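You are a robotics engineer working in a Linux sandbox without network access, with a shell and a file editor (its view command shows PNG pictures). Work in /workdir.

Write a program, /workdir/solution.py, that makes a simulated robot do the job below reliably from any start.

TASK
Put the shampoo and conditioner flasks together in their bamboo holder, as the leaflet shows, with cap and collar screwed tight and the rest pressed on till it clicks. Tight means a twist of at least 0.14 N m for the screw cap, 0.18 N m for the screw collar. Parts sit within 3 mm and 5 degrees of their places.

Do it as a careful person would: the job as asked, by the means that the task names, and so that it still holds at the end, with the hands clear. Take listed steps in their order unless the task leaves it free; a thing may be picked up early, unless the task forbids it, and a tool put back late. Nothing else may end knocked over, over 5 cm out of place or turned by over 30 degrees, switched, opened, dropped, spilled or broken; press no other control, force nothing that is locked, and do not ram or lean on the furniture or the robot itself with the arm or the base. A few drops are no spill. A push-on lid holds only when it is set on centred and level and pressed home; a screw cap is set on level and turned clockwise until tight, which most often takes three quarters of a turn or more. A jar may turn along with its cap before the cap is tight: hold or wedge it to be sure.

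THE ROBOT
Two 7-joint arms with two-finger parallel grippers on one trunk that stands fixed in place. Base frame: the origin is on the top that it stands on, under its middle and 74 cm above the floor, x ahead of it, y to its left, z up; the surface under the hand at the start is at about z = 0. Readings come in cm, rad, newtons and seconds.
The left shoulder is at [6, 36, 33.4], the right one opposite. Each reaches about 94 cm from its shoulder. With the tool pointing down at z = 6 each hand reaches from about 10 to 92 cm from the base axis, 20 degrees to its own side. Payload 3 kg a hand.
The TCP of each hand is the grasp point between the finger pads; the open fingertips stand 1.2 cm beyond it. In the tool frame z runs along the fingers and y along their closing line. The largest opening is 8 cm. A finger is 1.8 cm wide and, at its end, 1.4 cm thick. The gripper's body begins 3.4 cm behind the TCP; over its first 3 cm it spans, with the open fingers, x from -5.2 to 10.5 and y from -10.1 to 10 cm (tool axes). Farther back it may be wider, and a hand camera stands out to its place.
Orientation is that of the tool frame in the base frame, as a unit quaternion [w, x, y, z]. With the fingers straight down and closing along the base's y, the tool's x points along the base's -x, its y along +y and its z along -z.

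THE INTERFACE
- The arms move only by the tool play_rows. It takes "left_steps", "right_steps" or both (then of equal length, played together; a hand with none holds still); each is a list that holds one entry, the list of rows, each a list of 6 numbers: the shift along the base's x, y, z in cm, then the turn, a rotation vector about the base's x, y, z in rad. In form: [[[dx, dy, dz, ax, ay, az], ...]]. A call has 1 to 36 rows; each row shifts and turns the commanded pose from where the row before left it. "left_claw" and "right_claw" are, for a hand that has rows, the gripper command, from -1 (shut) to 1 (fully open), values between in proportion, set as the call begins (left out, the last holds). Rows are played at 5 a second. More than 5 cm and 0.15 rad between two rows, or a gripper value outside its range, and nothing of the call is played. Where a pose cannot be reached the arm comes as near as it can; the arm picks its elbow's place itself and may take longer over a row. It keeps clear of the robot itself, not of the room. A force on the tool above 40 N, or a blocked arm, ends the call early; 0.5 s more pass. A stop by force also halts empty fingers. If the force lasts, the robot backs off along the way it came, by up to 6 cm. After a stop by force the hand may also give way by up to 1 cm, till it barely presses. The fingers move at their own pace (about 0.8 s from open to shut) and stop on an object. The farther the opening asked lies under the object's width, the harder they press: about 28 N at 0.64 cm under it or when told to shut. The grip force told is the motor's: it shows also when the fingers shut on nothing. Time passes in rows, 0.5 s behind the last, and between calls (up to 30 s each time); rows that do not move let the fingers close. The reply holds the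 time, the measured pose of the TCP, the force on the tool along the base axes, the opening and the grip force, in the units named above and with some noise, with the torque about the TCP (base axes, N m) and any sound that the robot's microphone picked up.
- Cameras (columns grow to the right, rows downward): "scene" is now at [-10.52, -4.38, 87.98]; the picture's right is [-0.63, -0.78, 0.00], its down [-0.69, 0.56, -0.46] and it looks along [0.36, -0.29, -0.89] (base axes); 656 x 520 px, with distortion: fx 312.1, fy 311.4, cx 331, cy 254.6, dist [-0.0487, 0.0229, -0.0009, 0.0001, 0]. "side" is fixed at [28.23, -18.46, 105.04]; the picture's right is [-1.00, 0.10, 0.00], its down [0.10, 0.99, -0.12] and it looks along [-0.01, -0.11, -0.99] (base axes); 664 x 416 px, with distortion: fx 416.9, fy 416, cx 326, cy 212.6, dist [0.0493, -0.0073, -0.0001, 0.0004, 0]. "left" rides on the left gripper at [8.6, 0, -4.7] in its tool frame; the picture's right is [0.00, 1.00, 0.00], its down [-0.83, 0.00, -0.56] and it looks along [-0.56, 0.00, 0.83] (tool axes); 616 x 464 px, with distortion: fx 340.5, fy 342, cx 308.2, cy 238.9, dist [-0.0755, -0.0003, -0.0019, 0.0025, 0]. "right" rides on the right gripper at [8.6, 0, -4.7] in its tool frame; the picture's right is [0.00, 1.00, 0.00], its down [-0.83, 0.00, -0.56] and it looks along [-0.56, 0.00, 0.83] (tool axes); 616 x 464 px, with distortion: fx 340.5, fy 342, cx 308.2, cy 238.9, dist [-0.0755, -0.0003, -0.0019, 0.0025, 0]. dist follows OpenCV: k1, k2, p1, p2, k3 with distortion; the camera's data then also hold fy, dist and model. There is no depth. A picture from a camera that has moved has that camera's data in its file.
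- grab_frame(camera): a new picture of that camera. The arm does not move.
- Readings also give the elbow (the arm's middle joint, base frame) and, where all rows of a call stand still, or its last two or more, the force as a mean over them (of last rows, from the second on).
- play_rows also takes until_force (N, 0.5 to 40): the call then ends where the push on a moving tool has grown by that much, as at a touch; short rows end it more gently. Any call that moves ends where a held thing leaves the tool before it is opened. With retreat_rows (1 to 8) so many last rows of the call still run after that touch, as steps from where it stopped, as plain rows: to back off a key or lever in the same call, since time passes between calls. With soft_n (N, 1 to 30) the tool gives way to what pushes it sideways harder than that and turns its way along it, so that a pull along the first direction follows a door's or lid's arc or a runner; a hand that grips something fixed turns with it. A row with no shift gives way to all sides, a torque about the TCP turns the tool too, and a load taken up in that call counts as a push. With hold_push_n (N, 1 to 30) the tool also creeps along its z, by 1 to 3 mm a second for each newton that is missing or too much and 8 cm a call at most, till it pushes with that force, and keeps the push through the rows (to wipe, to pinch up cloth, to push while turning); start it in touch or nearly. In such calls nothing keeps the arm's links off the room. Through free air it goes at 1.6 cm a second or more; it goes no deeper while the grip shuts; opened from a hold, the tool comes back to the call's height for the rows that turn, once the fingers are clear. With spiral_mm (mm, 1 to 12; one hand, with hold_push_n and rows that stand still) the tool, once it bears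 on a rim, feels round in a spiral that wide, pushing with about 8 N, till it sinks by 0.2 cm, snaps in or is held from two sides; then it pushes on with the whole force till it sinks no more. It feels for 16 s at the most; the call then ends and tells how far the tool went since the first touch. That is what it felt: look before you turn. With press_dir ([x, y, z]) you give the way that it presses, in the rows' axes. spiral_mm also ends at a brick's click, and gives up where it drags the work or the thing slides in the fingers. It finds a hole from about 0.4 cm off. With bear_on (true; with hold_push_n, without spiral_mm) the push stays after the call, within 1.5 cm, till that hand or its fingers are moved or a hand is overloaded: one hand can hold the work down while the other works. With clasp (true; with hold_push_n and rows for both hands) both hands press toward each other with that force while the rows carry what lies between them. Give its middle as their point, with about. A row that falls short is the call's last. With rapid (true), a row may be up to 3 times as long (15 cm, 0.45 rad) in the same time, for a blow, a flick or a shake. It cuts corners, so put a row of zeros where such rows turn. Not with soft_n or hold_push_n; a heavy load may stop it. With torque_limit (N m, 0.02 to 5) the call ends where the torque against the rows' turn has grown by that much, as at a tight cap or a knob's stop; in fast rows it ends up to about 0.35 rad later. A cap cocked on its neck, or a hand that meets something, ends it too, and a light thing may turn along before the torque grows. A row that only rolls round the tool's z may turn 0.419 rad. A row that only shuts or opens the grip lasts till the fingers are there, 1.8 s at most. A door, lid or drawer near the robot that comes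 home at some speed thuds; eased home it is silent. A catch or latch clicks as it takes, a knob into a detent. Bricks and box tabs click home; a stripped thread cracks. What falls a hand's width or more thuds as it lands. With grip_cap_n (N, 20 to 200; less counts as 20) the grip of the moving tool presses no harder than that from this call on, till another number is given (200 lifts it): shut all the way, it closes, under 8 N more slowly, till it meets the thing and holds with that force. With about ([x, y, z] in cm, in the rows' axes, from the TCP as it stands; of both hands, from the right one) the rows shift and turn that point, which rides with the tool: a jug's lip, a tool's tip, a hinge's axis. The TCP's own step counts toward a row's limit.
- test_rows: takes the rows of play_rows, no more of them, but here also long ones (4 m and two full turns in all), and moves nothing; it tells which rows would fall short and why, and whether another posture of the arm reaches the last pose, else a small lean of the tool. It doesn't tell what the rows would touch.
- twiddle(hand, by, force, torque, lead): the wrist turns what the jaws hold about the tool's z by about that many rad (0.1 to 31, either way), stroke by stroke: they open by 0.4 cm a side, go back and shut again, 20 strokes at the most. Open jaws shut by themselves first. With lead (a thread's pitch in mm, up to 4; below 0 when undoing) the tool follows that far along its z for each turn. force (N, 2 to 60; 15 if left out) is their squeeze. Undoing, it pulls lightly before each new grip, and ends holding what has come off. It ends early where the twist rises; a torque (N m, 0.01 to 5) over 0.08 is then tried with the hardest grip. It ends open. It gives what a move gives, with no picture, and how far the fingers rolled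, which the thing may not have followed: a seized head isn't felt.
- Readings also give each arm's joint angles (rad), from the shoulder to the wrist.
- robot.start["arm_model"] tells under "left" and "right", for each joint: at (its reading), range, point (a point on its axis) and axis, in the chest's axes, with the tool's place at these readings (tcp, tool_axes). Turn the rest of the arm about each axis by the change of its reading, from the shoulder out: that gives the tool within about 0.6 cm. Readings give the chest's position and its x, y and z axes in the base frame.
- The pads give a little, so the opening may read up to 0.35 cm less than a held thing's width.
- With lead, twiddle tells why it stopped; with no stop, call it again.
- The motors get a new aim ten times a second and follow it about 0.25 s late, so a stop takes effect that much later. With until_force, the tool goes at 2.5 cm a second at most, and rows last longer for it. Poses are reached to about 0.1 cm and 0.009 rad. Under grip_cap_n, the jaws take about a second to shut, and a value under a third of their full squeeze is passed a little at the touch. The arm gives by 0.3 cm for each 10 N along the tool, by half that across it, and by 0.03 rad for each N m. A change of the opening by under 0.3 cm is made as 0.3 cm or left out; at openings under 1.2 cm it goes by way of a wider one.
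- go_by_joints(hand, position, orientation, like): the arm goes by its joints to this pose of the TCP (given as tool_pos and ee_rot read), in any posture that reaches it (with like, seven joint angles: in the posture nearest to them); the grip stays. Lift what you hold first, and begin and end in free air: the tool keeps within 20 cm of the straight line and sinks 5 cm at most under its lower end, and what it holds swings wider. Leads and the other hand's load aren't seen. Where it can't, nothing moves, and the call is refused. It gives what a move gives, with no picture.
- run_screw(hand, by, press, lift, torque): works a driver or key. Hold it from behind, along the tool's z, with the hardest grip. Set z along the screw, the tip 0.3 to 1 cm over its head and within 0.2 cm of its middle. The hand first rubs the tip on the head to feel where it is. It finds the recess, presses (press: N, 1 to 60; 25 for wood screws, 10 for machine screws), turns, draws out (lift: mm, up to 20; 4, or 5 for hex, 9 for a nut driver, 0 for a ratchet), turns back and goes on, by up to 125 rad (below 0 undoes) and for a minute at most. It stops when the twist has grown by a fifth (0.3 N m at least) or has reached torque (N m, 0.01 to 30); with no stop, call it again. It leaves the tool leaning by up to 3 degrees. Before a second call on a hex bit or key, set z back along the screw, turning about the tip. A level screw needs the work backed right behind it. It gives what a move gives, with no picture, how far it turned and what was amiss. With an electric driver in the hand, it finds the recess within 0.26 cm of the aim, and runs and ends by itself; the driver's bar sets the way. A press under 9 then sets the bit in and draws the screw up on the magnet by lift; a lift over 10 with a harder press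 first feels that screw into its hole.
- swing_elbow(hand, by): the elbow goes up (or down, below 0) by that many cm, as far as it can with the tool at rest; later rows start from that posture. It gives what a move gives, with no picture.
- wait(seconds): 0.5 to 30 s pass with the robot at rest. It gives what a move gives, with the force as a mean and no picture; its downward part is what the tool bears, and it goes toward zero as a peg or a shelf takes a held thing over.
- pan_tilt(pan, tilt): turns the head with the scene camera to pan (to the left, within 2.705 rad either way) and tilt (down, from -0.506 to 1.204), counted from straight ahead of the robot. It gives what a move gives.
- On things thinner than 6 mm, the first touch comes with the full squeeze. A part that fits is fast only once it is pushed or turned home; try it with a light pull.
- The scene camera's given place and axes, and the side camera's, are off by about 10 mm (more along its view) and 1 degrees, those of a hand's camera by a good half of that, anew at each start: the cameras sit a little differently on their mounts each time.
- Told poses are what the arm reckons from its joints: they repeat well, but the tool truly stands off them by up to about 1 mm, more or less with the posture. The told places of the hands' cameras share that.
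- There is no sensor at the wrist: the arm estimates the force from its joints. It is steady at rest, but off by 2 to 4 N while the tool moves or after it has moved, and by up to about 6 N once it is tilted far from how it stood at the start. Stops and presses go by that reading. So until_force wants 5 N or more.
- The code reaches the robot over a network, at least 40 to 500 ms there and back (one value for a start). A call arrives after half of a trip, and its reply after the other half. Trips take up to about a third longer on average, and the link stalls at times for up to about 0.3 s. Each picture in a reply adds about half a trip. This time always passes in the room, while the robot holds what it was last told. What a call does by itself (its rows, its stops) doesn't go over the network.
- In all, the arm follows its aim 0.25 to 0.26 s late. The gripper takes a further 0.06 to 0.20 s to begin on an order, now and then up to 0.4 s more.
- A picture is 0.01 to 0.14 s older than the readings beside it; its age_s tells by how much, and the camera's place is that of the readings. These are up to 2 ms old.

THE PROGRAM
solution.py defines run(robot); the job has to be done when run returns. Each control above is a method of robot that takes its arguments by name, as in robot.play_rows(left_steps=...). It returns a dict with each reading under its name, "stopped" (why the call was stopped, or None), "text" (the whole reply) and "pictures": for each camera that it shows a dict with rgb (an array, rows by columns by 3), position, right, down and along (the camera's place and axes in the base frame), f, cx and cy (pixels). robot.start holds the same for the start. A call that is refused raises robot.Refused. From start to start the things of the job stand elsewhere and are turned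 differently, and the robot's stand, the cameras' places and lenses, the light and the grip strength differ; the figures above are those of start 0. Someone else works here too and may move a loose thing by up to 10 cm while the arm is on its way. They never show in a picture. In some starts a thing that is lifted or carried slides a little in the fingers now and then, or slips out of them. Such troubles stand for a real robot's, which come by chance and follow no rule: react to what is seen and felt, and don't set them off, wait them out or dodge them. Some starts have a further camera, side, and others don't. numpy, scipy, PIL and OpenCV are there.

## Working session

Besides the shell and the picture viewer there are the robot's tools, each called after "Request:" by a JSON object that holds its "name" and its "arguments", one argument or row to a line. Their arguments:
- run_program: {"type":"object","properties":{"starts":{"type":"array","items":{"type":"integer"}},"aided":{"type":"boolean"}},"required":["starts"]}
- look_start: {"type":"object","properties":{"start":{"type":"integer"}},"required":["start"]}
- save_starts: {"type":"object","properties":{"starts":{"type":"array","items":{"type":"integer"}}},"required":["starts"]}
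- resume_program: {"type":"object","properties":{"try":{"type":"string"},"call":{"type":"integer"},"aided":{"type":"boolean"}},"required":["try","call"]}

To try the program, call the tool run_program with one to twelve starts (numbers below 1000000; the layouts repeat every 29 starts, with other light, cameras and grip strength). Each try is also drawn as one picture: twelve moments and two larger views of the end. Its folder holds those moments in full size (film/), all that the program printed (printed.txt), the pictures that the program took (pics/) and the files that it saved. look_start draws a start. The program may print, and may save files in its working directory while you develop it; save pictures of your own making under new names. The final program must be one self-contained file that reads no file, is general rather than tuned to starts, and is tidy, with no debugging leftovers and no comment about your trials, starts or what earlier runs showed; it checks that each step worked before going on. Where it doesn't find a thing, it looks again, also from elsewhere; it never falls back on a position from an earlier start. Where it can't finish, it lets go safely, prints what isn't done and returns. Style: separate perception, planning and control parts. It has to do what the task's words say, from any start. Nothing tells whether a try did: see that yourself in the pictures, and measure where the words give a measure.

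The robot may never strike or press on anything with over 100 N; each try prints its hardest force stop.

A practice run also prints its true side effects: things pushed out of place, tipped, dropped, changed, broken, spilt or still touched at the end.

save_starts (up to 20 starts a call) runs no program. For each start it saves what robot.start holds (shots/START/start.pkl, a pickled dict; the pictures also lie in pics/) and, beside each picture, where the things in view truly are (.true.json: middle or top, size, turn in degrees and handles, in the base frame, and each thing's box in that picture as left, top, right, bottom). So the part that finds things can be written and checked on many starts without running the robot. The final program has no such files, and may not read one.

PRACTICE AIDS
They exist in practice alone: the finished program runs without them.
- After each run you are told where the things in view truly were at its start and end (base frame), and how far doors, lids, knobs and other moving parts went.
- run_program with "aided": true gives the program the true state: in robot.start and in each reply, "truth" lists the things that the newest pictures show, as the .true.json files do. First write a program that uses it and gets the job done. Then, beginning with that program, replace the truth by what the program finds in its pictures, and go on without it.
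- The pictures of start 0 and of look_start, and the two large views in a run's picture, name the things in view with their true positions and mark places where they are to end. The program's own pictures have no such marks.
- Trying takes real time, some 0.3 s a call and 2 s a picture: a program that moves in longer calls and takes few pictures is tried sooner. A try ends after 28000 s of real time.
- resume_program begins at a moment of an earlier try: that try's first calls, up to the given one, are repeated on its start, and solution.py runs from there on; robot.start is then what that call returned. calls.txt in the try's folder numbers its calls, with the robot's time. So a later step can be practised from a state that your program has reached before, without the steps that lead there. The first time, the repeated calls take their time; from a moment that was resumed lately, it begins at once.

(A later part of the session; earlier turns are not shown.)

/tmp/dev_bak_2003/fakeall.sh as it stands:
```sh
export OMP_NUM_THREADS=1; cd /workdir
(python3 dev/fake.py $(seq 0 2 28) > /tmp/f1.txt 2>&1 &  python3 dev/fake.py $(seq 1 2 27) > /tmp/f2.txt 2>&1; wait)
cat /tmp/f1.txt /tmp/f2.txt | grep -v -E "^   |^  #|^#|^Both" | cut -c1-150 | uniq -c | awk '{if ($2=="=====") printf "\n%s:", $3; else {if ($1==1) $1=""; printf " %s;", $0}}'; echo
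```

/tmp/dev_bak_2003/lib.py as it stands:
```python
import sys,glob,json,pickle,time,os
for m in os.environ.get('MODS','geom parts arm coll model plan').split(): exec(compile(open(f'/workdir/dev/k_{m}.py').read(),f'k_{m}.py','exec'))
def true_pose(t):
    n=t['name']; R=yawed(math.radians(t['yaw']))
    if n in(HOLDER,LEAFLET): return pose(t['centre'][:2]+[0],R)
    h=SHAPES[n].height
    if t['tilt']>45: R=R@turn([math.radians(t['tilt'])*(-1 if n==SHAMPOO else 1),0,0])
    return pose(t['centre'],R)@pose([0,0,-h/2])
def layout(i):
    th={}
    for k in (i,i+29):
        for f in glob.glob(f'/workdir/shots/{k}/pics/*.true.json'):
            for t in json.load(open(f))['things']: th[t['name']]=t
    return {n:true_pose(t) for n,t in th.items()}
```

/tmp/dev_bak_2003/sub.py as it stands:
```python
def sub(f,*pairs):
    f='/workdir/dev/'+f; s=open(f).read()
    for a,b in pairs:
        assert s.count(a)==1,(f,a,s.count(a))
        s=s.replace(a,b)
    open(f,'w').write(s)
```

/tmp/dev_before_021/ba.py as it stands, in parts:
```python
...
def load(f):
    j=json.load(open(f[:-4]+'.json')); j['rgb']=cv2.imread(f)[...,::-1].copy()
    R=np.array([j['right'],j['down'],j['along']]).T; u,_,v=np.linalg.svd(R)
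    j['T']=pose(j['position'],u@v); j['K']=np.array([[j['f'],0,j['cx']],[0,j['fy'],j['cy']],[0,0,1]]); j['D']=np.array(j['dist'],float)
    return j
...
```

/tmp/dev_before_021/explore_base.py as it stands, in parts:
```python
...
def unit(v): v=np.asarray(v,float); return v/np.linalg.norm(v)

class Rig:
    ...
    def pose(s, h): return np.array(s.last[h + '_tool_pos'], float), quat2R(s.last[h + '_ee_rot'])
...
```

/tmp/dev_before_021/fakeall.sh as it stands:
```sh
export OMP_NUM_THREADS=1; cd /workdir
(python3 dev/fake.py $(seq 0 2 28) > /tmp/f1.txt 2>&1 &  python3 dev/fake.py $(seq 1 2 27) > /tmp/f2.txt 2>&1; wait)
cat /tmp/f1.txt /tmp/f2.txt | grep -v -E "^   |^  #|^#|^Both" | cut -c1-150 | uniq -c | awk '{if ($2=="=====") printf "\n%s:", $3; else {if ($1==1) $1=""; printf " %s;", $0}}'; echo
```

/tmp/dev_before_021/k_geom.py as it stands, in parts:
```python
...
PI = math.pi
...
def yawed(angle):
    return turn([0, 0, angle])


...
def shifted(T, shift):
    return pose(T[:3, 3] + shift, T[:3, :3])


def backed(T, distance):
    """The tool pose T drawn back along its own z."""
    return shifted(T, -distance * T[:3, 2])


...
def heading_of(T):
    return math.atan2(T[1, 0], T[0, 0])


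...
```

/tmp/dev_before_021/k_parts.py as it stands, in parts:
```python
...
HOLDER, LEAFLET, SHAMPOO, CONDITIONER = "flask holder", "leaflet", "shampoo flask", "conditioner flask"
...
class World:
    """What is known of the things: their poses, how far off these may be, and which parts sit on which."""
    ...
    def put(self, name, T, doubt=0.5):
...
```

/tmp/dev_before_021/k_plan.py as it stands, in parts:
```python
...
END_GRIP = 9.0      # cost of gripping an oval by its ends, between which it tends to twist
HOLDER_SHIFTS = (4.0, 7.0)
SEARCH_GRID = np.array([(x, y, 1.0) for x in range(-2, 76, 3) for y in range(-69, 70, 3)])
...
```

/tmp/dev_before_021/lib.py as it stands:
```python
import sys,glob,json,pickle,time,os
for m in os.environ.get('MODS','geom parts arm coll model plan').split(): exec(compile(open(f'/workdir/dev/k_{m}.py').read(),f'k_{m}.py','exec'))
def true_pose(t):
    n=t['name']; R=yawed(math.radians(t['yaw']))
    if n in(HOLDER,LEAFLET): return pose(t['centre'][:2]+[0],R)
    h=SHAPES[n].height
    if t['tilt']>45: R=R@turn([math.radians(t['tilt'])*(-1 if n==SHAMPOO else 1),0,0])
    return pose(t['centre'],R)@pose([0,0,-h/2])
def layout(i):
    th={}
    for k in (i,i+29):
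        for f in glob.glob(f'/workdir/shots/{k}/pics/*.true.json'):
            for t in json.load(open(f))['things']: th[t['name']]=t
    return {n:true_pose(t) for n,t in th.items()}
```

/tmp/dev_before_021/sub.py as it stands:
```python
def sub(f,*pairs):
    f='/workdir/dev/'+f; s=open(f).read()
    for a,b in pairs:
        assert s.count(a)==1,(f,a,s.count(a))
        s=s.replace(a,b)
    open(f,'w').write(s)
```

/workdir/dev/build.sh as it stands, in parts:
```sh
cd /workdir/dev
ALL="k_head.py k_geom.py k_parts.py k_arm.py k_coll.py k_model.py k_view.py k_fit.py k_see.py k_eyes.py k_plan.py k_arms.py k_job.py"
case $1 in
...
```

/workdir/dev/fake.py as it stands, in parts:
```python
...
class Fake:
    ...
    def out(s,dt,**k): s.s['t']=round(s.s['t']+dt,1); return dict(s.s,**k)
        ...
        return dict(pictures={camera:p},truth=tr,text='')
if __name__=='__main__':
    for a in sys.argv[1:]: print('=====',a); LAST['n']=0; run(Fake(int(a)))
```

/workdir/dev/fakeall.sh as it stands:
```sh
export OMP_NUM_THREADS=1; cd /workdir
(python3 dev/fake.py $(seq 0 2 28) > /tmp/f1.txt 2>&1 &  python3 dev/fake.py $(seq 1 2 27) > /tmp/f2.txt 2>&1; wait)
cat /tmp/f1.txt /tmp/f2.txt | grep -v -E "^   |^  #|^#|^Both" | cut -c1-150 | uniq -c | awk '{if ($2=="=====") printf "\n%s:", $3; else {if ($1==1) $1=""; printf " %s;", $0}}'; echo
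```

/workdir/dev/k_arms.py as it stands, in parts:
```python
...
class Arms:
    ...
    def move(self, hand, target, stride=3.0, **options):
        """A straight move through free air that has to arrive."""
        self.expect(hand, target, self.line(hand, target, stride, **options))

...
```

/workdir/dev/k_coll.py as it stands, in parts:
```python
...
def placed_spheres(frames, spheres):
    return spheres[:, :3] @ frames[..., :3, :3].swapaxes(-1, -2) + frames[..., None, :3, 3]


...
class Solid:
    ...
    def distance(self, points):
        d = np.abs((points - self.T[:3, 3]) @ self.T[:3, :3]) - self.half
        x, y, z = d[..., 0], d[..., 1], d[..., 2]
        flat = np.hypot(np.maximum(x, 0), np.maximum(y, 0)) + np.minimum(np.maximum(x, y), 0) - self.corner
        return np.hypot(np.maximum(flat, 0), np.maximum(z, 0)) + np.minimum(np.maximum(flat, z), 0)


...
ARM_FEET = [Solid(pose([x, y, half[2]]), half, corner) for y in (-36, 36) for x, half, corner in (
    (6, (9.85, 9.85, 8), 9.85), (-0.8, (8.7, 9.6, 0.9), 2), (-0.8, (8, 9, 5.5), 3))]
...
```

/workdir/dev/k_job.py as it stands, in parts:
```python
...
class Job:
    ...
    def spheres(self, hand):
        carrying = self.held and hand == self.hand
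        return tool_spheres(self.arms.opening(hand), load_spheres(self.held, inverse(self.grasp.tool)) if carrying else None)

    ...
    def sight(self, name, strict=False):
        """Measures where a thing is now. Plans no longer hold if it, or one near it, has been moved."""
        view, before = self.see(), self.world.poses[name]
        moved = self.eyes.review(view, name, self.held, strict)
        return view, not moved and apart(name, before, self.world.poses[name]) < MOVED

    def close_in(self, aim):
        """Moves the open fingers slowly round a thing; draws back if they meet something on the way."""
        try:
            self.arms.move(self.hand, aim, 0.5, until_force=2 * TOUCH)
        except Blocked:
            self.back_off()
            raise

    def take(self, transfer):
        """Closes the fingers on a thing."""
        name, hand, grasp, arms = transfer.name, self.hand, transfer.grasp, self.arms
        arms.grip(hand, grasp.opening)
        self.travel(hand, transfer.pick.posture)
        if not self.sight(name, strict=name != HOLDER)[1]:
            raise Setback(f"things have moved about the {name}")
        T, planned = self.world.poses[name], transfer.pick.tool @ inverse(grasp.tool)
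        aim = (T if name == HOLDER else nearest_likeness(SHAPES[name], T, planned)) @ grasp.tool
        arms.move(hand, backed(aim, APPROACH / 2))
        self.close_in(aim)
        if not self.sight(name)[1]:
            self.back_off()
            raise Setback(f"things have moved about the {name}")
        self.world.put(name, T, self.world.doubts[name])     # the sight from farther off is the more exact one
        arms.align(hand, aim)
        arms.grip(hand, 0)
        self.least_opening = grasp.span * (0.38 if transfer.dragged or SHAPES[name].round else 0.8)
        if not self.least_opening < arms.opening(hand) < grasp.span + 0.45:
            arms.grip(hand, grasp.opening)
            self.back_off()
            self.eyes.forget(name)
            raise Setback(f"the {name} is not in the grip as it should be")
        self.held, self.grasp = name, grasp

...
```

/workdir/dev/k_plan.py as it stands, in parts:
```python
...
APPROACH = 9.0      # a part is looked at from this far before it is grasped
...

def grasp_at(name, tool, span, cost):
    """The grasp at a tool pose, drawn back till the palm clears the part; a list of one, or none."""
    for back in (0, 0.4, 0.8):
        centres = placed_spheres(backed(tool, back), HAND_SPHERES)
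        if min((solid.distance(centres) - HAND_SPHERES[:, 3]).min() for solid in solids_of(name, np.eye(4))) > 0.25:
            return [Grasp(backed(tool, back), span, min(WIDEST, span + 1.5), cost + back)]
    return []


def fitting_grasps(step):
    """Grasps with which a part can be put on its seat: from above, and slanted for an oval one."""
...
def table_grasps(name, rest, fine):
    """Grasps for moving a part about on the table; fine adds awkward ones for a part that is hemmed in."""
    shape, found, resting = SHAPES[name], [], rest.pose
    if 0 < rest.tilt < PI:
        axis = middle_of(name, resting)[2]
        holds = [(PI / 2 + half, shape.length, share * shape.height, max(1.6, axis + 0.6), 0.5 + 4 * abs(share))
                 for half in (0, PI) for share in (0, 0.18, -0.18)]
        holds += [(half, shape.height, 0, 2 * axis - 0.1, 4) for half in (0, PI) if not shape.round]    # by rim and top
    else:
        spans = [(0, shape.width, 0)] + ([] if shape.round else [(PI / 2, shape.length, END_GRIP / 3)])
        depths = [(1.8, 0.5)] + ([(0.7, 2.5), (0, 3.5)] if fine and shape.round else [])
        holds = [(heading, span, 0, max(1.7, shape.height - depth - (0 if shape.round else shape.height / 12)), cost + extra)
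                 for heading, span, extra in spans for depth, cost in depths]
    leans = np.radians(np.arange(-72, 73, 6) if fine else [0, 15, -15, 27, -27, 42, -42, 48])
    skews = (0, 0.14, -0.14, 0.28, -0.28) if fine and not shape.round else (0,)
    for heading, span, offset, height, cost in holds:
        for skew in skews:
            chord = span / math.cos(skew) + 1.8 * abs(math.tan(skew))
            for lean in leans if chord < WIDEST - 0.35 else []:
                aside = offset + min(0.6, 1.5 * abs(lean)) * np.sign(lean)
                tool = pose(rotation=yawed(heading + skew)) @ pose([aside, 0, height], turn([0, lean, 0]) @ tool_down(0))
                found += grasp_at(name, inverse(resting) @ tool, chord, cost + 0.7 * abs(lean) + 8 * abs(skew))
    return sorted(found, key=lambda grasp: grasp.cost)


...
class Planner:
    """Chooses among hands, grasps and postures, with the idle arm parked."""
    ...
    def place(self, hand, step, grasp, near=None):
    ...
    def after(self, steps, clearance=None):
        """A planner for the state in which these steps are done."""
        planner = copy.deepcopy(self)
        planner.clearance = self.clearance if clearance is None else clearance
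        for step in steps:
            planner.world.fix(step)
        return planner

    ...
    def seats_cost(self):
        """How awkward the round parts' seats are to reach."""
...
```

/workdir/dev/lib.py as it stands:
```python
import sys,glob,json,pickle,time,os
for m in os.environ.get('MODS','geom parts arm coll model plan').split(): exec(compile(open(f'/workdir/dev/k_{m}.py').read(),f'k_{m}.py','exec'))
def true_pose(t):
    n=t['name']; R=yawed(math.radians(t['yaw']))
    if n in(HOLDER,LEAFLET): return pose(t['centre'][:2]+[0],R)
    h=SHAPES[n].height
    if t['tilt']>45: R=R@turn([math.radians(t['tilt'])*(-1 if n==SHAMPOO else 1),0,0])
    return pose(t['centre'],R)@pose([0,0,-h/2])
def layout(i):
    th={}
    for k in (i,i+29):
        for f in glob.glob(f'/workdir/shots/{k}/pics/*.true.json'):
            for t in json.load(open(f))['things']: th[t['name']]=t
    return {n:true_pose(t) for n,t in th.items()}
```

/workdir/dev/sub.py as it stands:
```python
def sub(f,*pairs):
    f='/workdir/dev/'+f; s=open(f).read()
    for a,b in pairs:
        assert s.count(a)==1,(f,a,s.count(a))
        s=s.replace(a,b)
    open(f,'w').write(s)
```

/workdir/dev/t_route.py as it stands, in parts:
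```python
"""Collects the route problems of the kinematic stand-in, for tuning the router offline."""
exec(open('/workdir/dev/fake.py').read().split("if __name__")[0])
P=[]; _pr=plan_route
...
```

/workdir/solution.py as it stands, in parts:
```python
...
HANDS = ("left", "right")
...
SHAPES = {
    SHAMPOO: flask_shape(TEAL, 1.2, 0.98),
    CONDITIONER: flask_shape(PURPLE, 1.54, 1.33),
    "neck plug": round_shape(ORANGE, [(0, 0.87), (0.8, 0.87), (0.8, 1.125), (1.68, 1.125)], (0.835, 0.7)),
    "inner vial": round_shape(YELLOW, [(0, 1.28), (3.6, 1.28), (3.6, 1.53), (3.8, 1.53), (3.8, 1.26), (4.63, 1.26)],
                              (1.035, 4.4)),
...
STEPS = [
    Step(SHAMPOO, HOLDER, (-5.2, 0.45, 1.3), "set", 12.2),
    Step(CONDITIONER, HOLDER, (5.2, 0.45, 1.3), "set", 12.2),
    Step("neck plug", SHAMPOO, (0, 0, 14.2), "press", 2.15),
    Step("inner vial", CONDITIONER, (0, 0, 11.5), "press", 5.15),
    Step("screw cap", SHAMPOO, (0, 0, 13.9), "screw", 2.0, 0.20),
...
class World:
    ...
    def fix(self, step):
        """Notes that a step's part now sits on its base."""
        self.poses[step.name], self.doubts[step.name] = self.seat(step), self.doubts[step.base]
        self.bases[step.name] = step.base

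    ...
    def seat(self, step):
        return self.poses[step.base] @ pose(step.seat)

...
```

```bash
cd /workdir; grep -n -E "carry_out|drag|found flask holder" runs/021_start156/log.txt | head -14 | cut -c1-170; cat > dev/t_shift.py <<'E'
import sys
sys.argv=['x']
exec(open('/workdir/dev/fake.py').read().split("if __name__")[0])
W=World()
for n,T in layout(11).items(): W.put(n,T,0.3)
P=Planner(W); print({n:T[:2,3].round(0).tolist() for n,T in W.poses.items()}, np.degrees(heading_of(W.poses[HOLDER])), P.wall_hand)
print(P.seats_cost())
holder=W.poses[HOLDER]
for d in (4,4.6,7):
  for a in (0,0.3,-0.3):
    row=[]
    for hd in np.arange(12)*PI/6:
        t=P.after(()); t.world.put(HOLDER,pose(holder[:3,3]+d*yawed(hd)[:,0],yawed(a)@holder[:3,:3])); row.append(round(t.seats_cost()))
    print(d,a,row,flush=True)
E
OMP_NUM_THREADS=1 python3 dev/t_shift.py
```

```text
3:   v1 found flask holder [ 24.7 -41.2   2.1] tilt 0 
31:#36 t=91.1 carry_out tall flask top left cost 1.5 lean 0 at [ 43.  -29.1   2.7] spot [ 48.4 -30.8   2.1]
39:#53 t=134.1 carry_out flask holder left cost 2.3 lean 0 at [ 30.7 -33.4   3.4] spot [ 28.3 -34.7  -0. ]
45:#69 t=175.1 carry_out shampoo flask left cost 1.2 lean 20 at [ 25.9 -15.9  12.2] spot None
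55:#93 t=212.4 carry_out conditioner flask right cost 2.9 lean 48 at [ 48.4 -46.   12.2] spot None
62:#106 t=242.4 carry_out conditioner flask right cost 1.7 lean 48 at [ 48.4 -46.   12.2] spot None
72:#130 t=283.8 carry_out neck plug left cost 2.7 lean 0 at [31.7  1.   2.1] spot None
84:#160 t=336.6 carry_out inner vial right cost 7.3 lean 0 at [ 65.7 -38.    5.2] spot [28. -2.  0.]
92:#188 t=388.6 carry_out inner vial left cost 1.6 lean 0 at [28.  -2.   5.2] spot None
102:#214 t=429.4 carry_out inner vial left cost 0.3 lean 0 at [27.2 -5.7  5.2] spot None
129:#261 t=506.3 carry_out screw cap left cost 1.3 lean 0 at [36.5 -7.9  2. ] spot None
140:#286 t=607.7 carry_out nozzle insert right cost 7.8 lean 27 at [ 30.8 -51.6   1.7] spot [ 28. -14.   0.]
150:#312 t=656.8 carry_out nozzle insert right cost 6.4 lean 27 at [ 31.9 -52.4   1.7] spot [ 28. -14.   0.]
158:#337 t=702.0 carry_out nozzle insert left cost 1.5 lean 0 at [ 28.  -14.    2.3] spot None
{'flask holder': [25.0, -41.0], 'shampoo flask': [26.0, -16.0], 'conditioner flask': [48.0, -46.0], 'inner vial': [66.0, -38.0], 'neck plug': [32.0, 1.0], 'screw cap': [36.0, -8.0], 'oval compartment': [15.0, -4.0], 'short flask top': [45.0, -14.0], 'nozzle insert': [30.0, -51.0], 'screw collar': [38.0, -22.0], 'tall flask top': [41.0, -32.0], 'leaflet': [56.0, 1.0]} 48.00000000000001 left
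200.98361526132834
4 0 [201, 201, 201, 201, 201, 202, 203, 204, 204, 500, 500, 201]
4 0.3 [201, 201, 201, 201, 201, 301, 302, 302, 204, 203, 202, 201]
4 -0.3 [202, 201, 103, 201, 201, 201, 203, 204, 500, 500, 500, 500]
4.6 0 [201, 201, 107, 201, 201, 202, 302, 204, 205, 500, 500, 301]
4.6 0.3 [201, 201, 201, 201, 201, 302, 302, 303, 205, 204, 301, 201]
4.6 -0.3 [202, 105, 102, 201, 201, 202, 203, 205, 500, 500, 500, 500]
7 0 [201, 201, 3, 102, 201, 302, 303, 403, 500, 500, 500, 500]
7 0.3 [201, 201, 3, 102, 201, 302, 306, 500, 500, 500, 500, 500]
7 -0.3 [400, 3, 3, 102, 201, 302, 303, 500, 500, 500, 500, 500]
```

```bash
cd /workdir; grep -n "HOLDER_SHIFTS" dev/k_plan.py; cmp solution.py /tmp/sol_021.py && echo same; cat > dev/t_shift.py <<'E'
import sys
sys.argv=['x']
exec(open('/workdir/dev/fake.py').read().split("if __name__")[0])
W=World()
for n,T in layout(11).items(): W.put(n,T,0.3)
P=Planner(W); holder=W.poses[HOLDER]
def detail(t):
    pl=t.after(()); out=[]
    for step in STEPS:
        if SHAPES[step.name].round:
            r=[pl.place(h,step,fitting_grasps(step)[0]) for h in HANDS]
            out.append(''.join(h[0] if x else '-' for h,x in zip(HANDS,r)))
        pl.world.fix(step)
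    return ' '.join(out)
print('now',detail(P))
for d in (4.4,4.7):
  for a in (0,-0.4):
    for hd in (35,45,55,65,75):
        t=P.after(()); t.world.put(HOLDER,pose(holder[:3,3]+d*yawed(np.radians(hd))[:,0],yawed(a)@holder[:3,:3])); print(d,a,hd,detail(t),t.world.seat(STEPS[0])[:2,3].round(1),flush=True)
E
OMP_NUM_THREADS=1 python3 dev/t_shift.py
```

```text
14:HOLDER_SHIFTS = (4.0, 4.6, 7.0)
465:        for distance in HOLDER_SHIFTS:
same
now -- l- -- l- l-
4.4 0 35 -- l- -- l- l- [ 24.6 -41.7]
4.4 0 45 -- l- -- l- l- [ 24.1 -41.2]
4.4 0 55 -- l- -- l- l- [ 23.5 -40.7]
4.4 0 65 -- l- -- l- l- [ 22.8 -40.3]
4.4 0 75 -- l- -- l- l- [ 22.1 -40. ]
4.4 -0.4 35 l- l- -- l- l- [ 23.5 -40. ]
4.4 -0.4 45 l- l- -- l- l- [ 23.  -39.4]
4.4 -0.4 55 l- l- -- l- l- [ 22.4 -38.9]
4.4 -0.4 65 l- l- -- l- l- [ 21.8 -38.5]
4.4 -0.4 75 l- l- -- l- l- [ 21.  -38.2]
4.7 0 35 -- l- -- l- l- [ 24.8 -41.6]
4.7 0 45 -- l- -- l- l- [ 24.3 -40.9]
4.7 0 55 -- l- l- l- l- [ 23.7 -40.4]
4.7 0 65 l- l- -- l- l- [ 23. -40.]
4.7 0 75 -- l- -- l- l- [ 22.2 -39.7]
4.7 -0.4 35 l- l- -- l- l- [ 23.7 -39.8]
4.7 -0.4 45 l- l- -- l- l- [ 23.2 -39.2]
4.7 -0.4 55 l- l- -- l- l- [ 22.6 -38.6]
4.7 -0.4 65 l- l- -- l- l- [ 21.9 -38.2]
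4.7 -0.4 75 l- l- -- l- l- [ 21.1 -38. ]
```

```bash
cd /workdir/dev; python3 - <<'E'
from sub import sub
sub('k_plan.py',("HOLDER_SHIFTS = (4.0, 4.6, 7.0)","HOLDER_SHIFTS = (4.0, 7.0)"))
E
cd /workdir; python3 - <<'E'
import glob,re,json,os
for d in sorted(glob.glob('runs/01[5-9]*')+glob.glob('runs/02[01]*')):
    if not os.path.exists(d+'/log.txt'): continue
    L=[l for l in open(d+'/log.txt') if 'carry_out' in l]; C=json.load(open(d+'/calls.json'))
    for a,b in zip(L,L[1:]):
        if 'nozzle' in a and 'spot None' not in a:
            i,j=int(a.split()[0][1:]),int(b.split()[0][1:]); h=a.split()[5]
            ops=[r[h+'_opening'] for n,k,r in C[i:j] if isinstance(r,dict) and h+'_opening' in r]
            seq=[o for k,o in enumerate(ops) if k==0 or abs(o-ops[k-1])>.15]
            print(d[5:],re.sub(r'\s+',' ',a[a.index('cost'):])[:52],seq[1:7],'AGAIN' if 'nozzle' in b and 'spot None' not in b else '')
E
```

```text
018_start102 cost 4.5 lean 15 at [ 62.8 -31. 1.7] spot [34. -4. 0 [4.0, 2.31, 4.03] 
018_start116 cost 7.5 lean 15 at [ 20.6 -31.4 1.7] spot [30. -4.  [4.06, 2.3, 4.01] 
018_start116 cost 17.8 lean 48 at [32.1 -6.6 1.6] spot [ 42. -14. [4.1, 2.3, 4.01] 
018_start123 cost 4.9 lean 27 at [ 40.7 -46.5 1.7] spot [22. -6.  [] AGAIN
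018_start123 cost 3.8 lean 27 at [ 40.7 -46.5 1.7] spot [24. -2.  [2.3, 4.0] 
018_start125 cost 4.8 lean 27 at [ 43.3 -38.6 1.7] spot [28. -2.  [4.08, 2.3, 4.0] 
018_start126 cost 5.8 lean 27 at [ 29.3 -51.3 1.7] spot [24. -2.  [4.08, 2.32, 4.01] 
019_start133 cost 5.1 lean 27 at [ 27.9 -43.7 1.7] spot [24. 2. 0 [4.03, 2.31, 0.0] AGAIN
019_start133 cost 2.9 lean 15 at [ 34.3 -10.9 1.7] spot [30. -2.  [2.34, 4.03] 
019_start140 cost 5.0 lean 27 at [ 37. -43.9 1.7] spot [ 50. -18. [] AGAIN
019_start140 cost 3.8 lean 27 at [ 37. -43.9 1.7] spot [ 50. -18. [2.32, 4.02] 
019_start143 cost 5.5 lean 15 at [ 6.5 21.6 1.7] spot [44. 14. 0. [4.07, 1.13, 4.03] 
020_start145 cost 4.2 lean 15 at [ 20.7 -31.4 1.7] spot [ 42. -14 [4.02, 2.31, 4.0] 
021_start152 cost 7.4 lean 27 at [ 40.6 -46.7 1.7] spot [22. -8.  [] AGAIN
021_start152 cost 6.2 lean 27 at [ 40.6 -46.7 1.7] spot [22. -8.  [2.31, 4.03] 
021_start154 cost 6.9 lean 27 at [ 43.2 -38.7 1.7] spot [32. -4.  [] AGAIN
021_start154 cost 5.7 lean 27 at [ 43.2 -38.7 1.7] spot [32. -4.  [2.29, 0.0, 4.0] AGAIN
021_start154 cost 6.4 lean 27 at [ 42. -37.9 1.7] spot [32. -4. 0 [2.26, 4.0] 
021_start155 cost 8.7 lean 27 at [ 29.3 -51. 1.7] spot [24. -2. 0 [4.07, 2.31, 4.03] 
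021_start156 cost 7.8 lean 27 at [ 30.8 -51.6 1.7] spot [ 28. -14 [4.06, 2.29, 0.0, 4.0] AGAIN
021_start156 cost 6.4 lean 27 at [ 31.9 -52.4 1.7] spot [ 28. -14 [2.32, 4.02] 
021_start174 cost 6.2 lean 15 at [ 20.6 -31.3 1.7] spot [ 40. -12 [4.05, 2.33, 0.0, 4.0] AGAIN
021_start174 cost 9.6 lean 24 at [ 18.5 -30.9 1.9] spot [ 40. -12 [] AGAIN
021_start174 cost 11.6 lean 27 at [ 18.4 -30.9 1.7] spot [24. -2. [2.33, 0.0, 4.0] 
```

```bash
cd /workdir/dev; python3 - <<'E'
from sub import sub
sub('k_plan.py',
("HOLDER_SHIFTS = (4.0, 7.0)\n","HOLDER_SHIFTS = (4.0, 7.0)\nSTEM_GRIPS = {\"nozzle insert\": 2.35}    # TCP heights that keep the fingertips off a standing part's thin flange\n"),
("""        holds = [(heading, span, 0, max(1.7, shape.height - depth - (0 if shape.round else shape.height / 12)), cost + extra)
""","""        lowest = STEM_GRIPS[name] if name in STEM_GRIPS and rest.tilt == 0 else 1.7
        holds = [(heading, span, 0, max(lowest, shape.height - depth - (0 if shape.round else shape.height / 12)), cost + extra)
"""),
("""def grasp_at(name, tool, span, cost):""",'''def eased_off_feet(tool, spheres):
    """A tool pose, moved a little off an arm's foot if it comes so near that the robot would swing its elbow to dodge."""
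    centres = placed_spheres(tool, spheres)
    gaps = np.array([foot.distance(centres) - spheres[:, 3] for foot in ARM_FEET])
    foot, sphere = np.unravel_index(gaps.argmin(), gaps.shape)
    outward = unit((centres[sphere] - ARM_FEET[foot].T[:3, 3]) * [1, 1, 0])
    return shifted(tool, np.clip(0.62 - gaps.min(), 0, 0.35) * outward)


def grasp_at(name, tool, span, cost):'''))
sub('k_job.py',
("""        arms.move(hand, backed(aim, APPROACH / 2))
        self.close_in(aim)
        if not self.sight(name)[1]:""","""        aim = eased_off_feet(aim, self.spheres(hand))
        arms.move(hand, backed(aim, APPROACH / 2))
        self.close_in(aim)
        if not self.sight(name)[1]:"""))
E
cd /workdir; cat dev/k_eyes.py; sed -n 1,60p dev/x_log.py
```

```text
# --------------------------------------------------------------------------
# Perception: keeping what is known of the things up to date
# --------------------------------------------------------------------------

FOUND = 0.95        # least merit of a thing that is newly found
PRESENT = 0.6       # least merit of one that is where it was expected
GLIMPSED = 0.3      # and of one that is known to be there, but is seen badly
SLIPS = ((0.07, 0.007, 0.0), (0.3, 0.015, 0.08), (0.3, 0.12, 0.3))    # slide, swing, and the merit by which such a slip must show


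class Eyes:
    def __init__(self, world):
        self.world, self.mounts, self.casts, self.first_views = world, {}, {}, {}
        self.vouched = set()    # things that were missed in one picture, and then found at the same place

    def view(self, camera, picture, joints, tool, opening):
        view = View(camera, picture, joints, tool, opening, self.mounts.get(camera, np.eye(4)))
        casts = self.casts.setdefault(camera, [])
        casts += [cast for cast in [view.cast()] if cast is not None]
        view.classify(np.median(casts, 0) if casts else np.zeros(3))
        view.things = self.standing()
        self.first_views = {name: first for name, first in self.first_views.items() if name in self.world.unsure}
        return view

    def standing(self, *without):
        """The poses of the things whose places are known."""
        gone = [*self.world.lost, *without]
        gone += [part for name in gone for part in self.world.carried_by(name)]
        return {name: T for name, T in self.world.poses.items() if name not in gone}

    def riders(self, name):
        return {part: inverse(self.world.poses[name]) @ self.world.poses[part] for part in self.world.carried_by(name)}

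    def error(self, view, T):
        """How far off a place may be that is read from this picture."""
        distance = np.linalg.norm(T[:3, 3] - view.eye)
        return 0.05 + 0.005 * distance if view.camera in self.mounts else 0.4 + 0.018 * distance

    def calibrate(self, views):
        """Finds how a hand's camera sits on its mount from pictures of the holder; tells whether that worked."""
        things = {name: self.world.poses[name] for name in [HOLDER] + self.world.carried_by(HOLDER)}
        fit = best_mount(views, things) if len(views) > 2 else None
        if fit is None or fit.doubt.max() > 1 / 6 or np.median(fit.agreement) < 0.9 - 0.06 * len(views):
            return False
        self.mounts[views[0].camera] = fit.mount
        self.world.put(HOLDER, fit.poses[HOLDER], 0.15)
        for view in views:
            self.review(view)
        return True

    def forget(self, name):
        """Notes that a thing has been felt not to be at its place."""
        self.vouched.discard(name)
        self.world.lose(name)

    # ---- things on the table

    def search(self, view, name):
        """The best match of a thing anywhere on the table, if it is good enough."""
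        least, seen = (0.7 * FOUND, 0.5) if name == LEAFLET else (FOUND, 0.5 if name == HOLDER else 0.7)
        found = detections(view, name, self.standing(name), self.riders(name))
        return next((match for match in found if match.merit > least and match.seen > seen), None)

    def discover(self, view, names):
        """Looks for things whose places are not known, the big ones first; lists those that it finds."""
        found = []
        for name in sorted(names, key=lambda name: -MODELS[name].radius):
            match = self.search(view, name)
            if match is not None:
                if name in self.world.lost and apart(name, match.pose, self.world.poses[name]) < MOVED:
                    self.vouched.add(name)
                self.world.put(name, match.pose, self.error(view, match.pose))
                self.world.unsure.add(name)
                self.first_views[name] = view
                found.append(name)
                self.drop_lookalikes()
        view.things = self.standing()
        return found

    def drop_lookalikes(self):
        """Gives up finds that lie behind things found since: it was these that were seen."""
        for name in self.world.unsure & set(SHAPES):
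            if matched(self.first_views[name], name, self.world.poses[name], self.standing(name)).seen < 0.45:
                self.world.lose(name)

    def tracked(self, view, name, T, freedom, pivot=None):
        """The match of a thing near a pose. The parts that sit on it speak for it, too."""
        group = {name: T, **{part: T @ X for part, X in self.riders(name).items()}}
        others = self.standing(name)
        motion = fitted(view, group, others, middle_of(name, T) if pivot is None else pivot, freedom)[0]
        things = {**others, **{part: motion @ X for part, X in group.items()}}
        matches = {part: matched(view, part, things[part], {other: X for other, X in things.items() if other != part})
                   for part in group}
        telling = [match for part, match in matches.items() if part == name or match.seen > 0.3]
        return max(telling, key=lambda match: (max(match.merit, PRESENT), match.seen))._replace(pose=things[name])

    def check(self, view, name, wanted, strict):
        """Looks whether a thing is still at its place; one that is wanted is measured afresh."""
        T, doubt = self.world.poses[name], self.world.doubts[name]
        if not wanted and not view.shows(apply(T, MODELS[name].patches.points[:40]), self.standing(name)).mean() > 0.4:
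            return True
        slack = math.hypot(doubt, self.error(view, T)) + (0.3 if wanted else 0.1)
        freedom = on_table(slack, min(0.15, slack / MODELS[name].radius))
        match = self.tracked(view, name, T, freedom)
        if strict and name in SHAPES:
            other = self.tracked(view, name, turned_round(name, T), freedom)
            match = other if other.merit > match.merit + 0.05 else match
        plain = match.seen > 0.7 and view.scale(T[:3, 3]) > 6
        if plain and name in self.world.unsure and unit(view.eye - T[:3, 3]) @ unit(self.first_views[name].eye - T[:3, 3]) < 0.95:
            self.world.unsure.remove(name)
            strict = strict or match.merit < PRESENT
        absent = match.merit < PRESENT and (strict or (plain and match.fill < 0.2))
        closer = self.error(view, T) < 0.8 * doubt and match.seen > 0.7
        rival = self.search(view, name) if absent or strict or (closer and match.merit < 1.5 * FOUND) else None
        if rival is not None and rival.merit > match.merit + 0.15:
            self.vouched.discard(name)
            self.world.put(name, rival.pose, self.error(view, rival.pose))
            return apart(name, rival.pose, T) < MOVED + 2 * doubt
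        if absent and name not in self.vouched:
            self.world.lose(name)
            return False
        if match.merit > PRESENT and (wanted or closer):
            self.world.put(name, match.pose, self.error(view, T))
        return True

    def refine_leaflet(self, view):
        T, doubt = self.world.poses[LEAFLET], self.world.doubts[LEAFLET]
        if doubt > 0.6 and view.camera in self.mounts:
            motion, left = fitted(view, {LEAFLET: T}, self.standing(LEAFLET), T[:3, 3], on_table(doubt, doubt / 80))
            outline = view.outline({LEAFLET: motion @ T}, self.standing(LEAFLET))
            if left.max() < 0.25 and np.average(view.agreement(outline, 1.2)[1], weights=outline.lengths) > 0.5:
                self.world.put(LEAFLET, motion @ T, 0.5)
                self.world.unsure.discard(LEAFLET)

    def review(self, view, subject=None, held=None, strict=False):
        """Checks the things against a picture and measures the subject; lists those that are not where they were.
        With strict, the subject counts as gone unless the picture shows it."""
        names = [HOLDER] + [step.name for step in self.world.loose() if step.name != held]
        wanted = HOLDER if subject in self.world.bases else subject
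        moved = [name for name in sorted(names, key=lambda name: -MODELS[name].radius) if name in self.standing()
                 and not self.check(view, name, name == wanted, strict and name == wanted)]
        if subject in self.world.bases and HOLDER not in self.world.lost:
            self.measure_flask(view, subject)
        self.refine_leaflet(view)
        self.discover(view, [name for name in self.world.missing(held) if name not in moved])
        return moved

    # ---- things in the hand and on their seats

    def measure_flask(self, view, name):
        """Measures a flask that stands in the holder, where it has a little play."""
        seat = nearest_likeness(SHAPES[name], self.world.seat(step_of(name)), self.world.poses[name])
        match = self.tracked(view, name, seat, np.diag([0.15, 0.15, 0.04, 0.01, 0.01, 0.02]), seat[:3, 3])
        if match.merit > GLIMPSED:
            self.world.put(name, match.pose)

    def locate_held(self, view, name):
        """The pose of the part in the fingers, between which it may have slid or turned; None if it is not made out."""
        T, (x, y, z) = self.world.poses[name], view.tool[:3, :3].T
        twist, matches = 0.1 * abs(T[:3, 0] @ y) + 0.01, []
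        for slide, swing, handicap in SLIPS:
            freedom = np.array([[*slide * x, 0, 0, 0], [*0.05 * y, 0, 0, 0], [*slide * z, 0, 0, 0], [0, 0, 0, *swing * y],
                                [0, 0, 0, *0.015 * np.cross(y, T[:3, 2])], [0, 0, 0, *twist * T[:3, 2]]])
            match = self.tracked(view, name, T, freedom, view.tool[:3, 3])
            matches.append(match._replace(merit=match.merit - handicap))
        match = ranked(matches)[0]
        return match.pose if match.merit > GLIMPSED else None

    def rise_on_seat(self, view, step):
        """How far a part stands above its place on its base; None if the picture does not show it there."""
        world, name = self.world, step.name
        del world.bases[name]
        self.check(view, HOLDER, True, False)
        if step.base != HOLDER:
            self.measure_flask(view, step.base)
        world.fix(step)
        seat, play = world.seat(step), 0.15 if step.base == HOLDER else 0.06
        match = self.tracked(view, name, seat, np.diag([play, play, 0.6, 0.012, 0.012, 0.03]))
        return (middle_of(name, match.pose) - middle_of(name, seat))[2] if match.merit > PRESENT else None


import pickle,time,traceback
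LAST={'n':0}; VIEWS=[]
def _dump(o,f):
    import json
    def enc(x):
        if isinstance(x,np.ndarray): return int(x.sum()) if x.ndim==3 else x.round(4).tolist()
        if isinstance(x,np.generic): return x.item()
        return str(x)
    json.dump(o,open(f,'w'),default=enc)
def _brief(r,h):
    extra=[l for l in r['text'].split('\n') if not l.startswith(('left','right','chest','head ','head,','t:','stopped','truth','stops so far'))]
    return f"t={r['t']} p={r[h+'_tool_pos']} F={r[h+'_ft_force']} o={r[h+'_opening']} {re.sub(r' .(left|right) hand.: the force on the tool changed.*',' TOUCH',r['stopped'] or '')[:150]} {str(extra)[:200] if extra else ''}"
class Logged:
    def __init__(s,robot): s.r=robot; s.start=robot.start; s.Refused=robot.Refused; s.log=[('start',{},robot.start)]
    def __getattr__(s,name):
        def f(**k):
            LAST['n']+=1
            try: r=getattr(s.r,name)(**k)
            except s.Refused as e:
                s.log.append((name,k,str(e))); print(f"  #{LAST['n']} {name} REFUSED {e}"); raise
            s.log.append((name,k,{a:b for a,b in r.items() if a not in('pictures','truth')})); LAST['reply']=r
            h=k.get('hand') or ('left' if 'left_steps' in k else 'right')
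            opts={a:b for a,b in k.items() if a in('until_force','hold_push_n','spiral_mm','by')}
            if 'left_tool_pos' in r and (opts or r['stopped'] or 'heard' in r['text'] or 'short' in r['text'].split('truth')[0]): print(f"  #{LAST['n']} {name} {h} {opts} {_brief(r,h)}")
            return r
        return f
def _trace(cls,names):
    for n in names:
        def wrap(f,n=n):
            def g(self,*a,**k):
                d=''
                if a and isinstance(a[0],Transfer): d=f"{a[0].name} {a[0].hand} cost {a[0].cost:.1f} lean {math.degrees(math.acos(min(1,-a[0].pick.tool[2,2]))):.0f} at {a[0].pick.tool[:3,3].round(1)} spot {None if a[0].spot is None else a[0].spot[:3,3].round(1)}"
                elif a and isinstance(a[0],Step): d=a[0].name
                LAST['job']=self; print(f"#{LAST['n']} t={self.arms.state['t']} {n} {d}")
                return f(self,*a,**k)
            return g
        setattr(cls,n,wrap(getattr(cls,n)))
_trace(Job,'survey calibrate carry_out put_down fit confirm press_again screw_again withdraw look_at'.split())
_run=run
_Z={'shampoo flask':8.9,'conditioner flask':8.9,'inner vial':15.1,'neck plug':16.4,'screw cap':16.4,'nozzle insert':17.9,'screw collar':16.0,'oval compartment':16.8,'tall flask top':17.3,'short flask top':19.3}
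def _check(robot):
    T={}
    for c in ('scene','left','right'):
        t=robot.grab_frame(camera=c).get('truth') or []; T.update({a['name']:a for a in (t['things'] if isinstance(t,dict) else t)})
    bad=[]
    for s in STEPS if T else []:
        root=s
        while root.base!=HOLDER: root=step_of(root.base)
        if s.name not in T or root.name not in T: bad.append(s.name+' unseen'); continue
        a,b=T[s.name],T[root.name]; d=np.array(a['centre'])-[*b['centre'][:2],_Z[s.name]]; y=0 if SHAPES[s.name].round else (a['yaw']-b['yaw']+90)%180-90
        if np.linalg.norm(d)>.18 or a['tilt']>2 or abs(y)>3.5: bad.append(f"{s.name} {d.round(2)} tilt {a['tilt']} yaw {y}")
    return 'CHECK '+('; '.join(bad) if bad else 'ok' if T else 'unaided')
def run(robot):
    if getattr(robot,'offline',False) is True: return _logged(robot)
    import io; text=io.StringIO()
    with contextlib.redirect_stdout(text): _logged(robot)
    open('log.txt','w').write(text.getvalue()); lines=text.getvalue().split('\n')
    print('\n'.join(l[:110] for l in lines if l and not l.startswith(('#','  #','   v','   mount','   CAL')))[-900:])
```

```bash
cd /workdir; cat dev/k_see.py; bash dev/fakeall.sh > /tmp/fakeall.txt 2>&1 &
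sleep 1; echo started
```

```text
# --------------------------------------------------------------------------
# Perception: finding a thing in a picture
# --------------------------------------------------------------------------

WORK_AREA = np.array([(-15, -80), (90, 80)])

# seen: the share of the thing that is in view; fill: the share of that which has its colours;
# merit: about 1.5 where its colours and edges are all there, and under 0.5 for a chance match
Match = namedtuple("Match", "pose seen fill merit")


def unexplained(view, things):
    """The colour odds of a picture, without what the robot and the known things account for."""
    odds = view.odds * (view.fingers == 0)[..., None]
    odds[view.robot_mask, WHITE] = 0
    for name, T in things.items():
        model = MODELS[name]
        for colour in range(WOOD) if name == LEAFLET else model.colours:
            points = LEAFLET_HULL if name == LEAFLET else model.patches.points[model.patches.colours == colour]
            mask, points = np.zeros(view.size[::-1], np.uint8), apply(T, points)
            points = points[unit(points - view.eye) @ view.frame[:3, 2] > 0.52]
            if not len(points):
                continue
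            view.fill(mask, points)
            grown = cv2.dilate(mask, np.ones((2 * min(12, int(0.6 * view.scale(points.mean(0)))) + 3,) * 2, np.uint8)) > 0
            for channel in (YELLOW, BAMBOO) if colour in (YELLOW, BAMBOO) else (colour,):
                odds[grown, channel] = 0
    return odds


def printed(view, odds):
    """Odds in which only paper with fine print counts as white."""
    light = view.tones[..., 2]
    busy = cv2.blur(np.minimum(np.abs(light - cv2.GaussianBlur(light, (0, 0), 2.5)), 0.12), (17, 17))
    odds = odds.copy()
    odds[..., WHITE] = np.clip((busy - 0.025) / 0.02, 0, 1) * (cv2.blur(odds[..., WOOD], (9, 9)) < 0.4)
    odds[view.robot_mask, WHITE] = 0.3
    return odds


def matched(view, name, T, others, odds=None):
    """How well a picture bears out that a thing is at a pose."""
    model, odds = MODELS[name], view.odds if odds is None else odds
    points, colours, scale = apply(T, model.patches.points), model.patches.colours, view.scale(apply(T, model.middle))
    area = np.maximum(0, (unit(view.eye - points) * (model.patches.normals @ T[:3, :3].T)).sum(1))
    area[area > 0] *= ~model.hides(T, view.eye, points[area > 0], -0.03)
    pixels = view.project(points)
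    seen = area * view.shows(points, others) * view.lookup(view.lit, pixels)
    shares = np.bincount(colours, seen)
    outline = view.outline({name: T}, others) if shares.max() > 2 else None
    if outline is None or (outline.colours < 0).sum() < 4:
        return Match(T, 0, 0, 0)
    fills = np.bincount(colours, seen * view.lookup(odds, pixels, colours)) / np.maximum(shares, 1e-6)
    fill = min(1, np.average(fills, weights=np.sqrt(shares) * (shares > 2)))
    rim = selected(outline, (outline.colours < 0).any(1))
    sharpness = min(1, 0.3 + 1.5 * np.average(view.evidence(rim, 1)[1].max(1), weights=rim.lengths))
    beyond = rim.pixels + rim.normals * np.where(rim.colours[:, :1] < 0, -1, 1) * (2.5 + 0.25 * scale)
    hull = cv2.convexHull(pixels.astype(np.float32))
    outside = rim.lengths * [cv2.pointPolygonTest(hull, (float(u), float(v)), False) < 0 for u, v in beyond]
    spill = min(1, view.lookup(odds, beyond, rim.colours.max(1)) @ outside / max(1, outside.sum()))
    accounted, found = view.agreement(outline, 0.6 + 0.025 * scale)
    edges = (accounted - 0.3 * outline.lengths @ (1 - found)) / (2 * PI * model.radius * scale)
    upset = 0.05 * (1 - T[2, 2])      # things mostly stand upright
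    return Match(T, seen.sum() / area.sum(), fill, fill * sharpness * (1 - 0.8 * spill) + edges - upset)


def ranked(matches):
    return sorted(matches, key=lambda match: -match.merit)


def turned_round(name, T):
    """The pose that is most easily taken for T: the part stood on its other end, or laid the other way round."""
    R = T[:3, :3] @ turn([PI, 0, 0]) if abs(T[2, 2]) > 0.99 else yawed(PI) @ T[:3, :3]
    return shifted(SHAPES[name].grounded(R), middle_of(name, T) * [1, 1, 0])


def resting_poses(name):
    """For each way in which a thing can rest at the origin, its poses turned this way and that."""
    if name not in SHAPES:
        return [[pose(rotation=yawed(k * PI / 12)) for k in range(24)]]
    shape = SHAPES[name]
    turns = [range(24) if 0 < rest.tilt < PI else range(1 if shape.round else 12) for rest in shape.rests]
    return [[pose(rotation=yawed(k * PI / 12)) @ rest.pose for k in ks] for rest, ks in zip(shape.rests, turns)]


def key_colour(name):
    return MODELS[name].colours[-1 if name in (SHAMPOO, CONDITIONER) else 0]


def seeds(view, name, odds):
    """Pixels in the middle of patches of a thing's colour that are not too broad for it."""
    model = MODELS[name]
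    mask = (cv2.GaussianBlur(odds[..., key_colour(name)], (0, 0), 1.0) > 0.5).astype(np.uint8)
    depth = cv2.distanceTransform(mask, cv2.DIST_L2, 3)
    rows, columns = np.nonzero((depth > 1.3) & (depth == cv2.dilate(depth, np.ones((7, 7), np.uint8))))
    pixels, found = np.c_[columns, rows][np.argsort(-depth[rows, columns])], []
    for pixel, point in zip(pixels, view.level_points(pixels, min(model.middle[2], view.eye[2] / 2)) if len(pixels) else ()):
        size, breadth = model.radius * view.scale(point), depth[pixel[1], pixel[0]]
        if (WORK_AREA[0] < point[:2]).all() and (point[:2] < WORK_AREA[1]).all() and 0.04 * size < breadth < 1.1 * size:
            if all(np.linalg.norm(pixel - other) > 0.7 * size for other in found):
                found.append(pixel)
    return found[:12]


def guess_at(view, name, odds, seed, rest):
    """The place near a pixel where a thing in a resting pose matches the colours best: (score, pose)."""
    model = MODELS[name]
    patches = selected(model.patches, slice(200))
    anchor = apply(rest, patches.points[patches.colours == key_colour(name)].mean(0))
    place = view.level_points([seed], anchor[2])[0]
    points = apply(rest, patches.points) + place - anchor
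    area = (unit(view.eye - points) * (patches.normals @ rest[:3, :3].T)).sum(1)
    pixels, front, size = view.project(points), area > 0.15, model.radius * view.scale(place)
    if front.sum() < 10:
        return 0, rest
    weights = area[front] / np.sqrt(np.bincount(patches.colours[front], area[front]))[patches.colours[front]]
    hull = cv2.convexHull(pixels.astype(np.float32))[:, 0]
    lengths = np.r_[0, np.cumsum(np.linalg.norm(np.roll(hull, -1, 0) - hull, axis=1))]
    halo = np.c_[[np.interp(np.arange(24) / 24, lengths / lengths[-1], np.r_[hull[:, i], hull[0, i]]) for i in (0, 1)]].T
    halo += unit(halo - halo.mean(0)) * (2 + 0.18 * size)
    shifts = np.stack(np.meshgrid(*[np.linspace(-0.75, 0.75, 11)] * 2), -1).reshape(-1, 2) * size
    scores = view.lookup(odds, pixels[front] + shifts[:, None], patches.colours[front]) @ weights / weights.sum()
    scores -= 0.7 * view.lookup(odds, halo + shifts[:, None], model.colours[0]).mean(1)
    return scores.max(), shifted(rest, view.level_points([seed + shifts[scores.argmax()]], anchor[2])[0] - anchor)


def rivals(view, name, odds, seed):
    """The likeliest poses of a thing near a pixel, some for each way in which it can rest: (score, pose)."""
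    found = []
    for poses in resting_poses(name):
        guesses, kept = sorted((guess_at(view, name, odds, seed, rest) for rest in poses), key=lambda guess: -guess[0]), []
        for score, T in guesses:
            if score > guesses[0][0] - 0.15 and all(np.linalg.norm(pose_gap(T, other)[3:]) > 0.4 for _, other in kept):
                kept.append((score, T))
        found += kept[:4]
    return sorted(found, key=lambda guess: -guess[0])


def detections(view, name, others, riders={}):
    """Poses at which a picture may show a thing at rest on the table, the best first. riders: what sits on it, and where."""
    odds, found = unexplained(view, others), []
    odds = printed(view, odds) if name == LEAFLET else odds
    places = sorted((rivals(view, name, odds, seed) for seed in seeds(view, name, odds)), key=lambda guesses: -guesses[0][0])
    for guesses in places[:4]:
        here = []
        for score, T in guesses:
            if score < max(0.3, guesses[0][0] - 0.3) or (len(here) == 4 and here[0].merit < 0.3):
                break
            about = {**others, **{rider: T @ X for rider, X in riders.items()}}
            T = fitted(view, {name: T}, about, middle_of(name, T), on_table(0.15 + MODELS[name].radius / 10, 0.15))[0] @ T
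            here = ranked(here + [matched(view, name, T, about, odds)])
        found += here[:1]
    return ranked(found)
started
```

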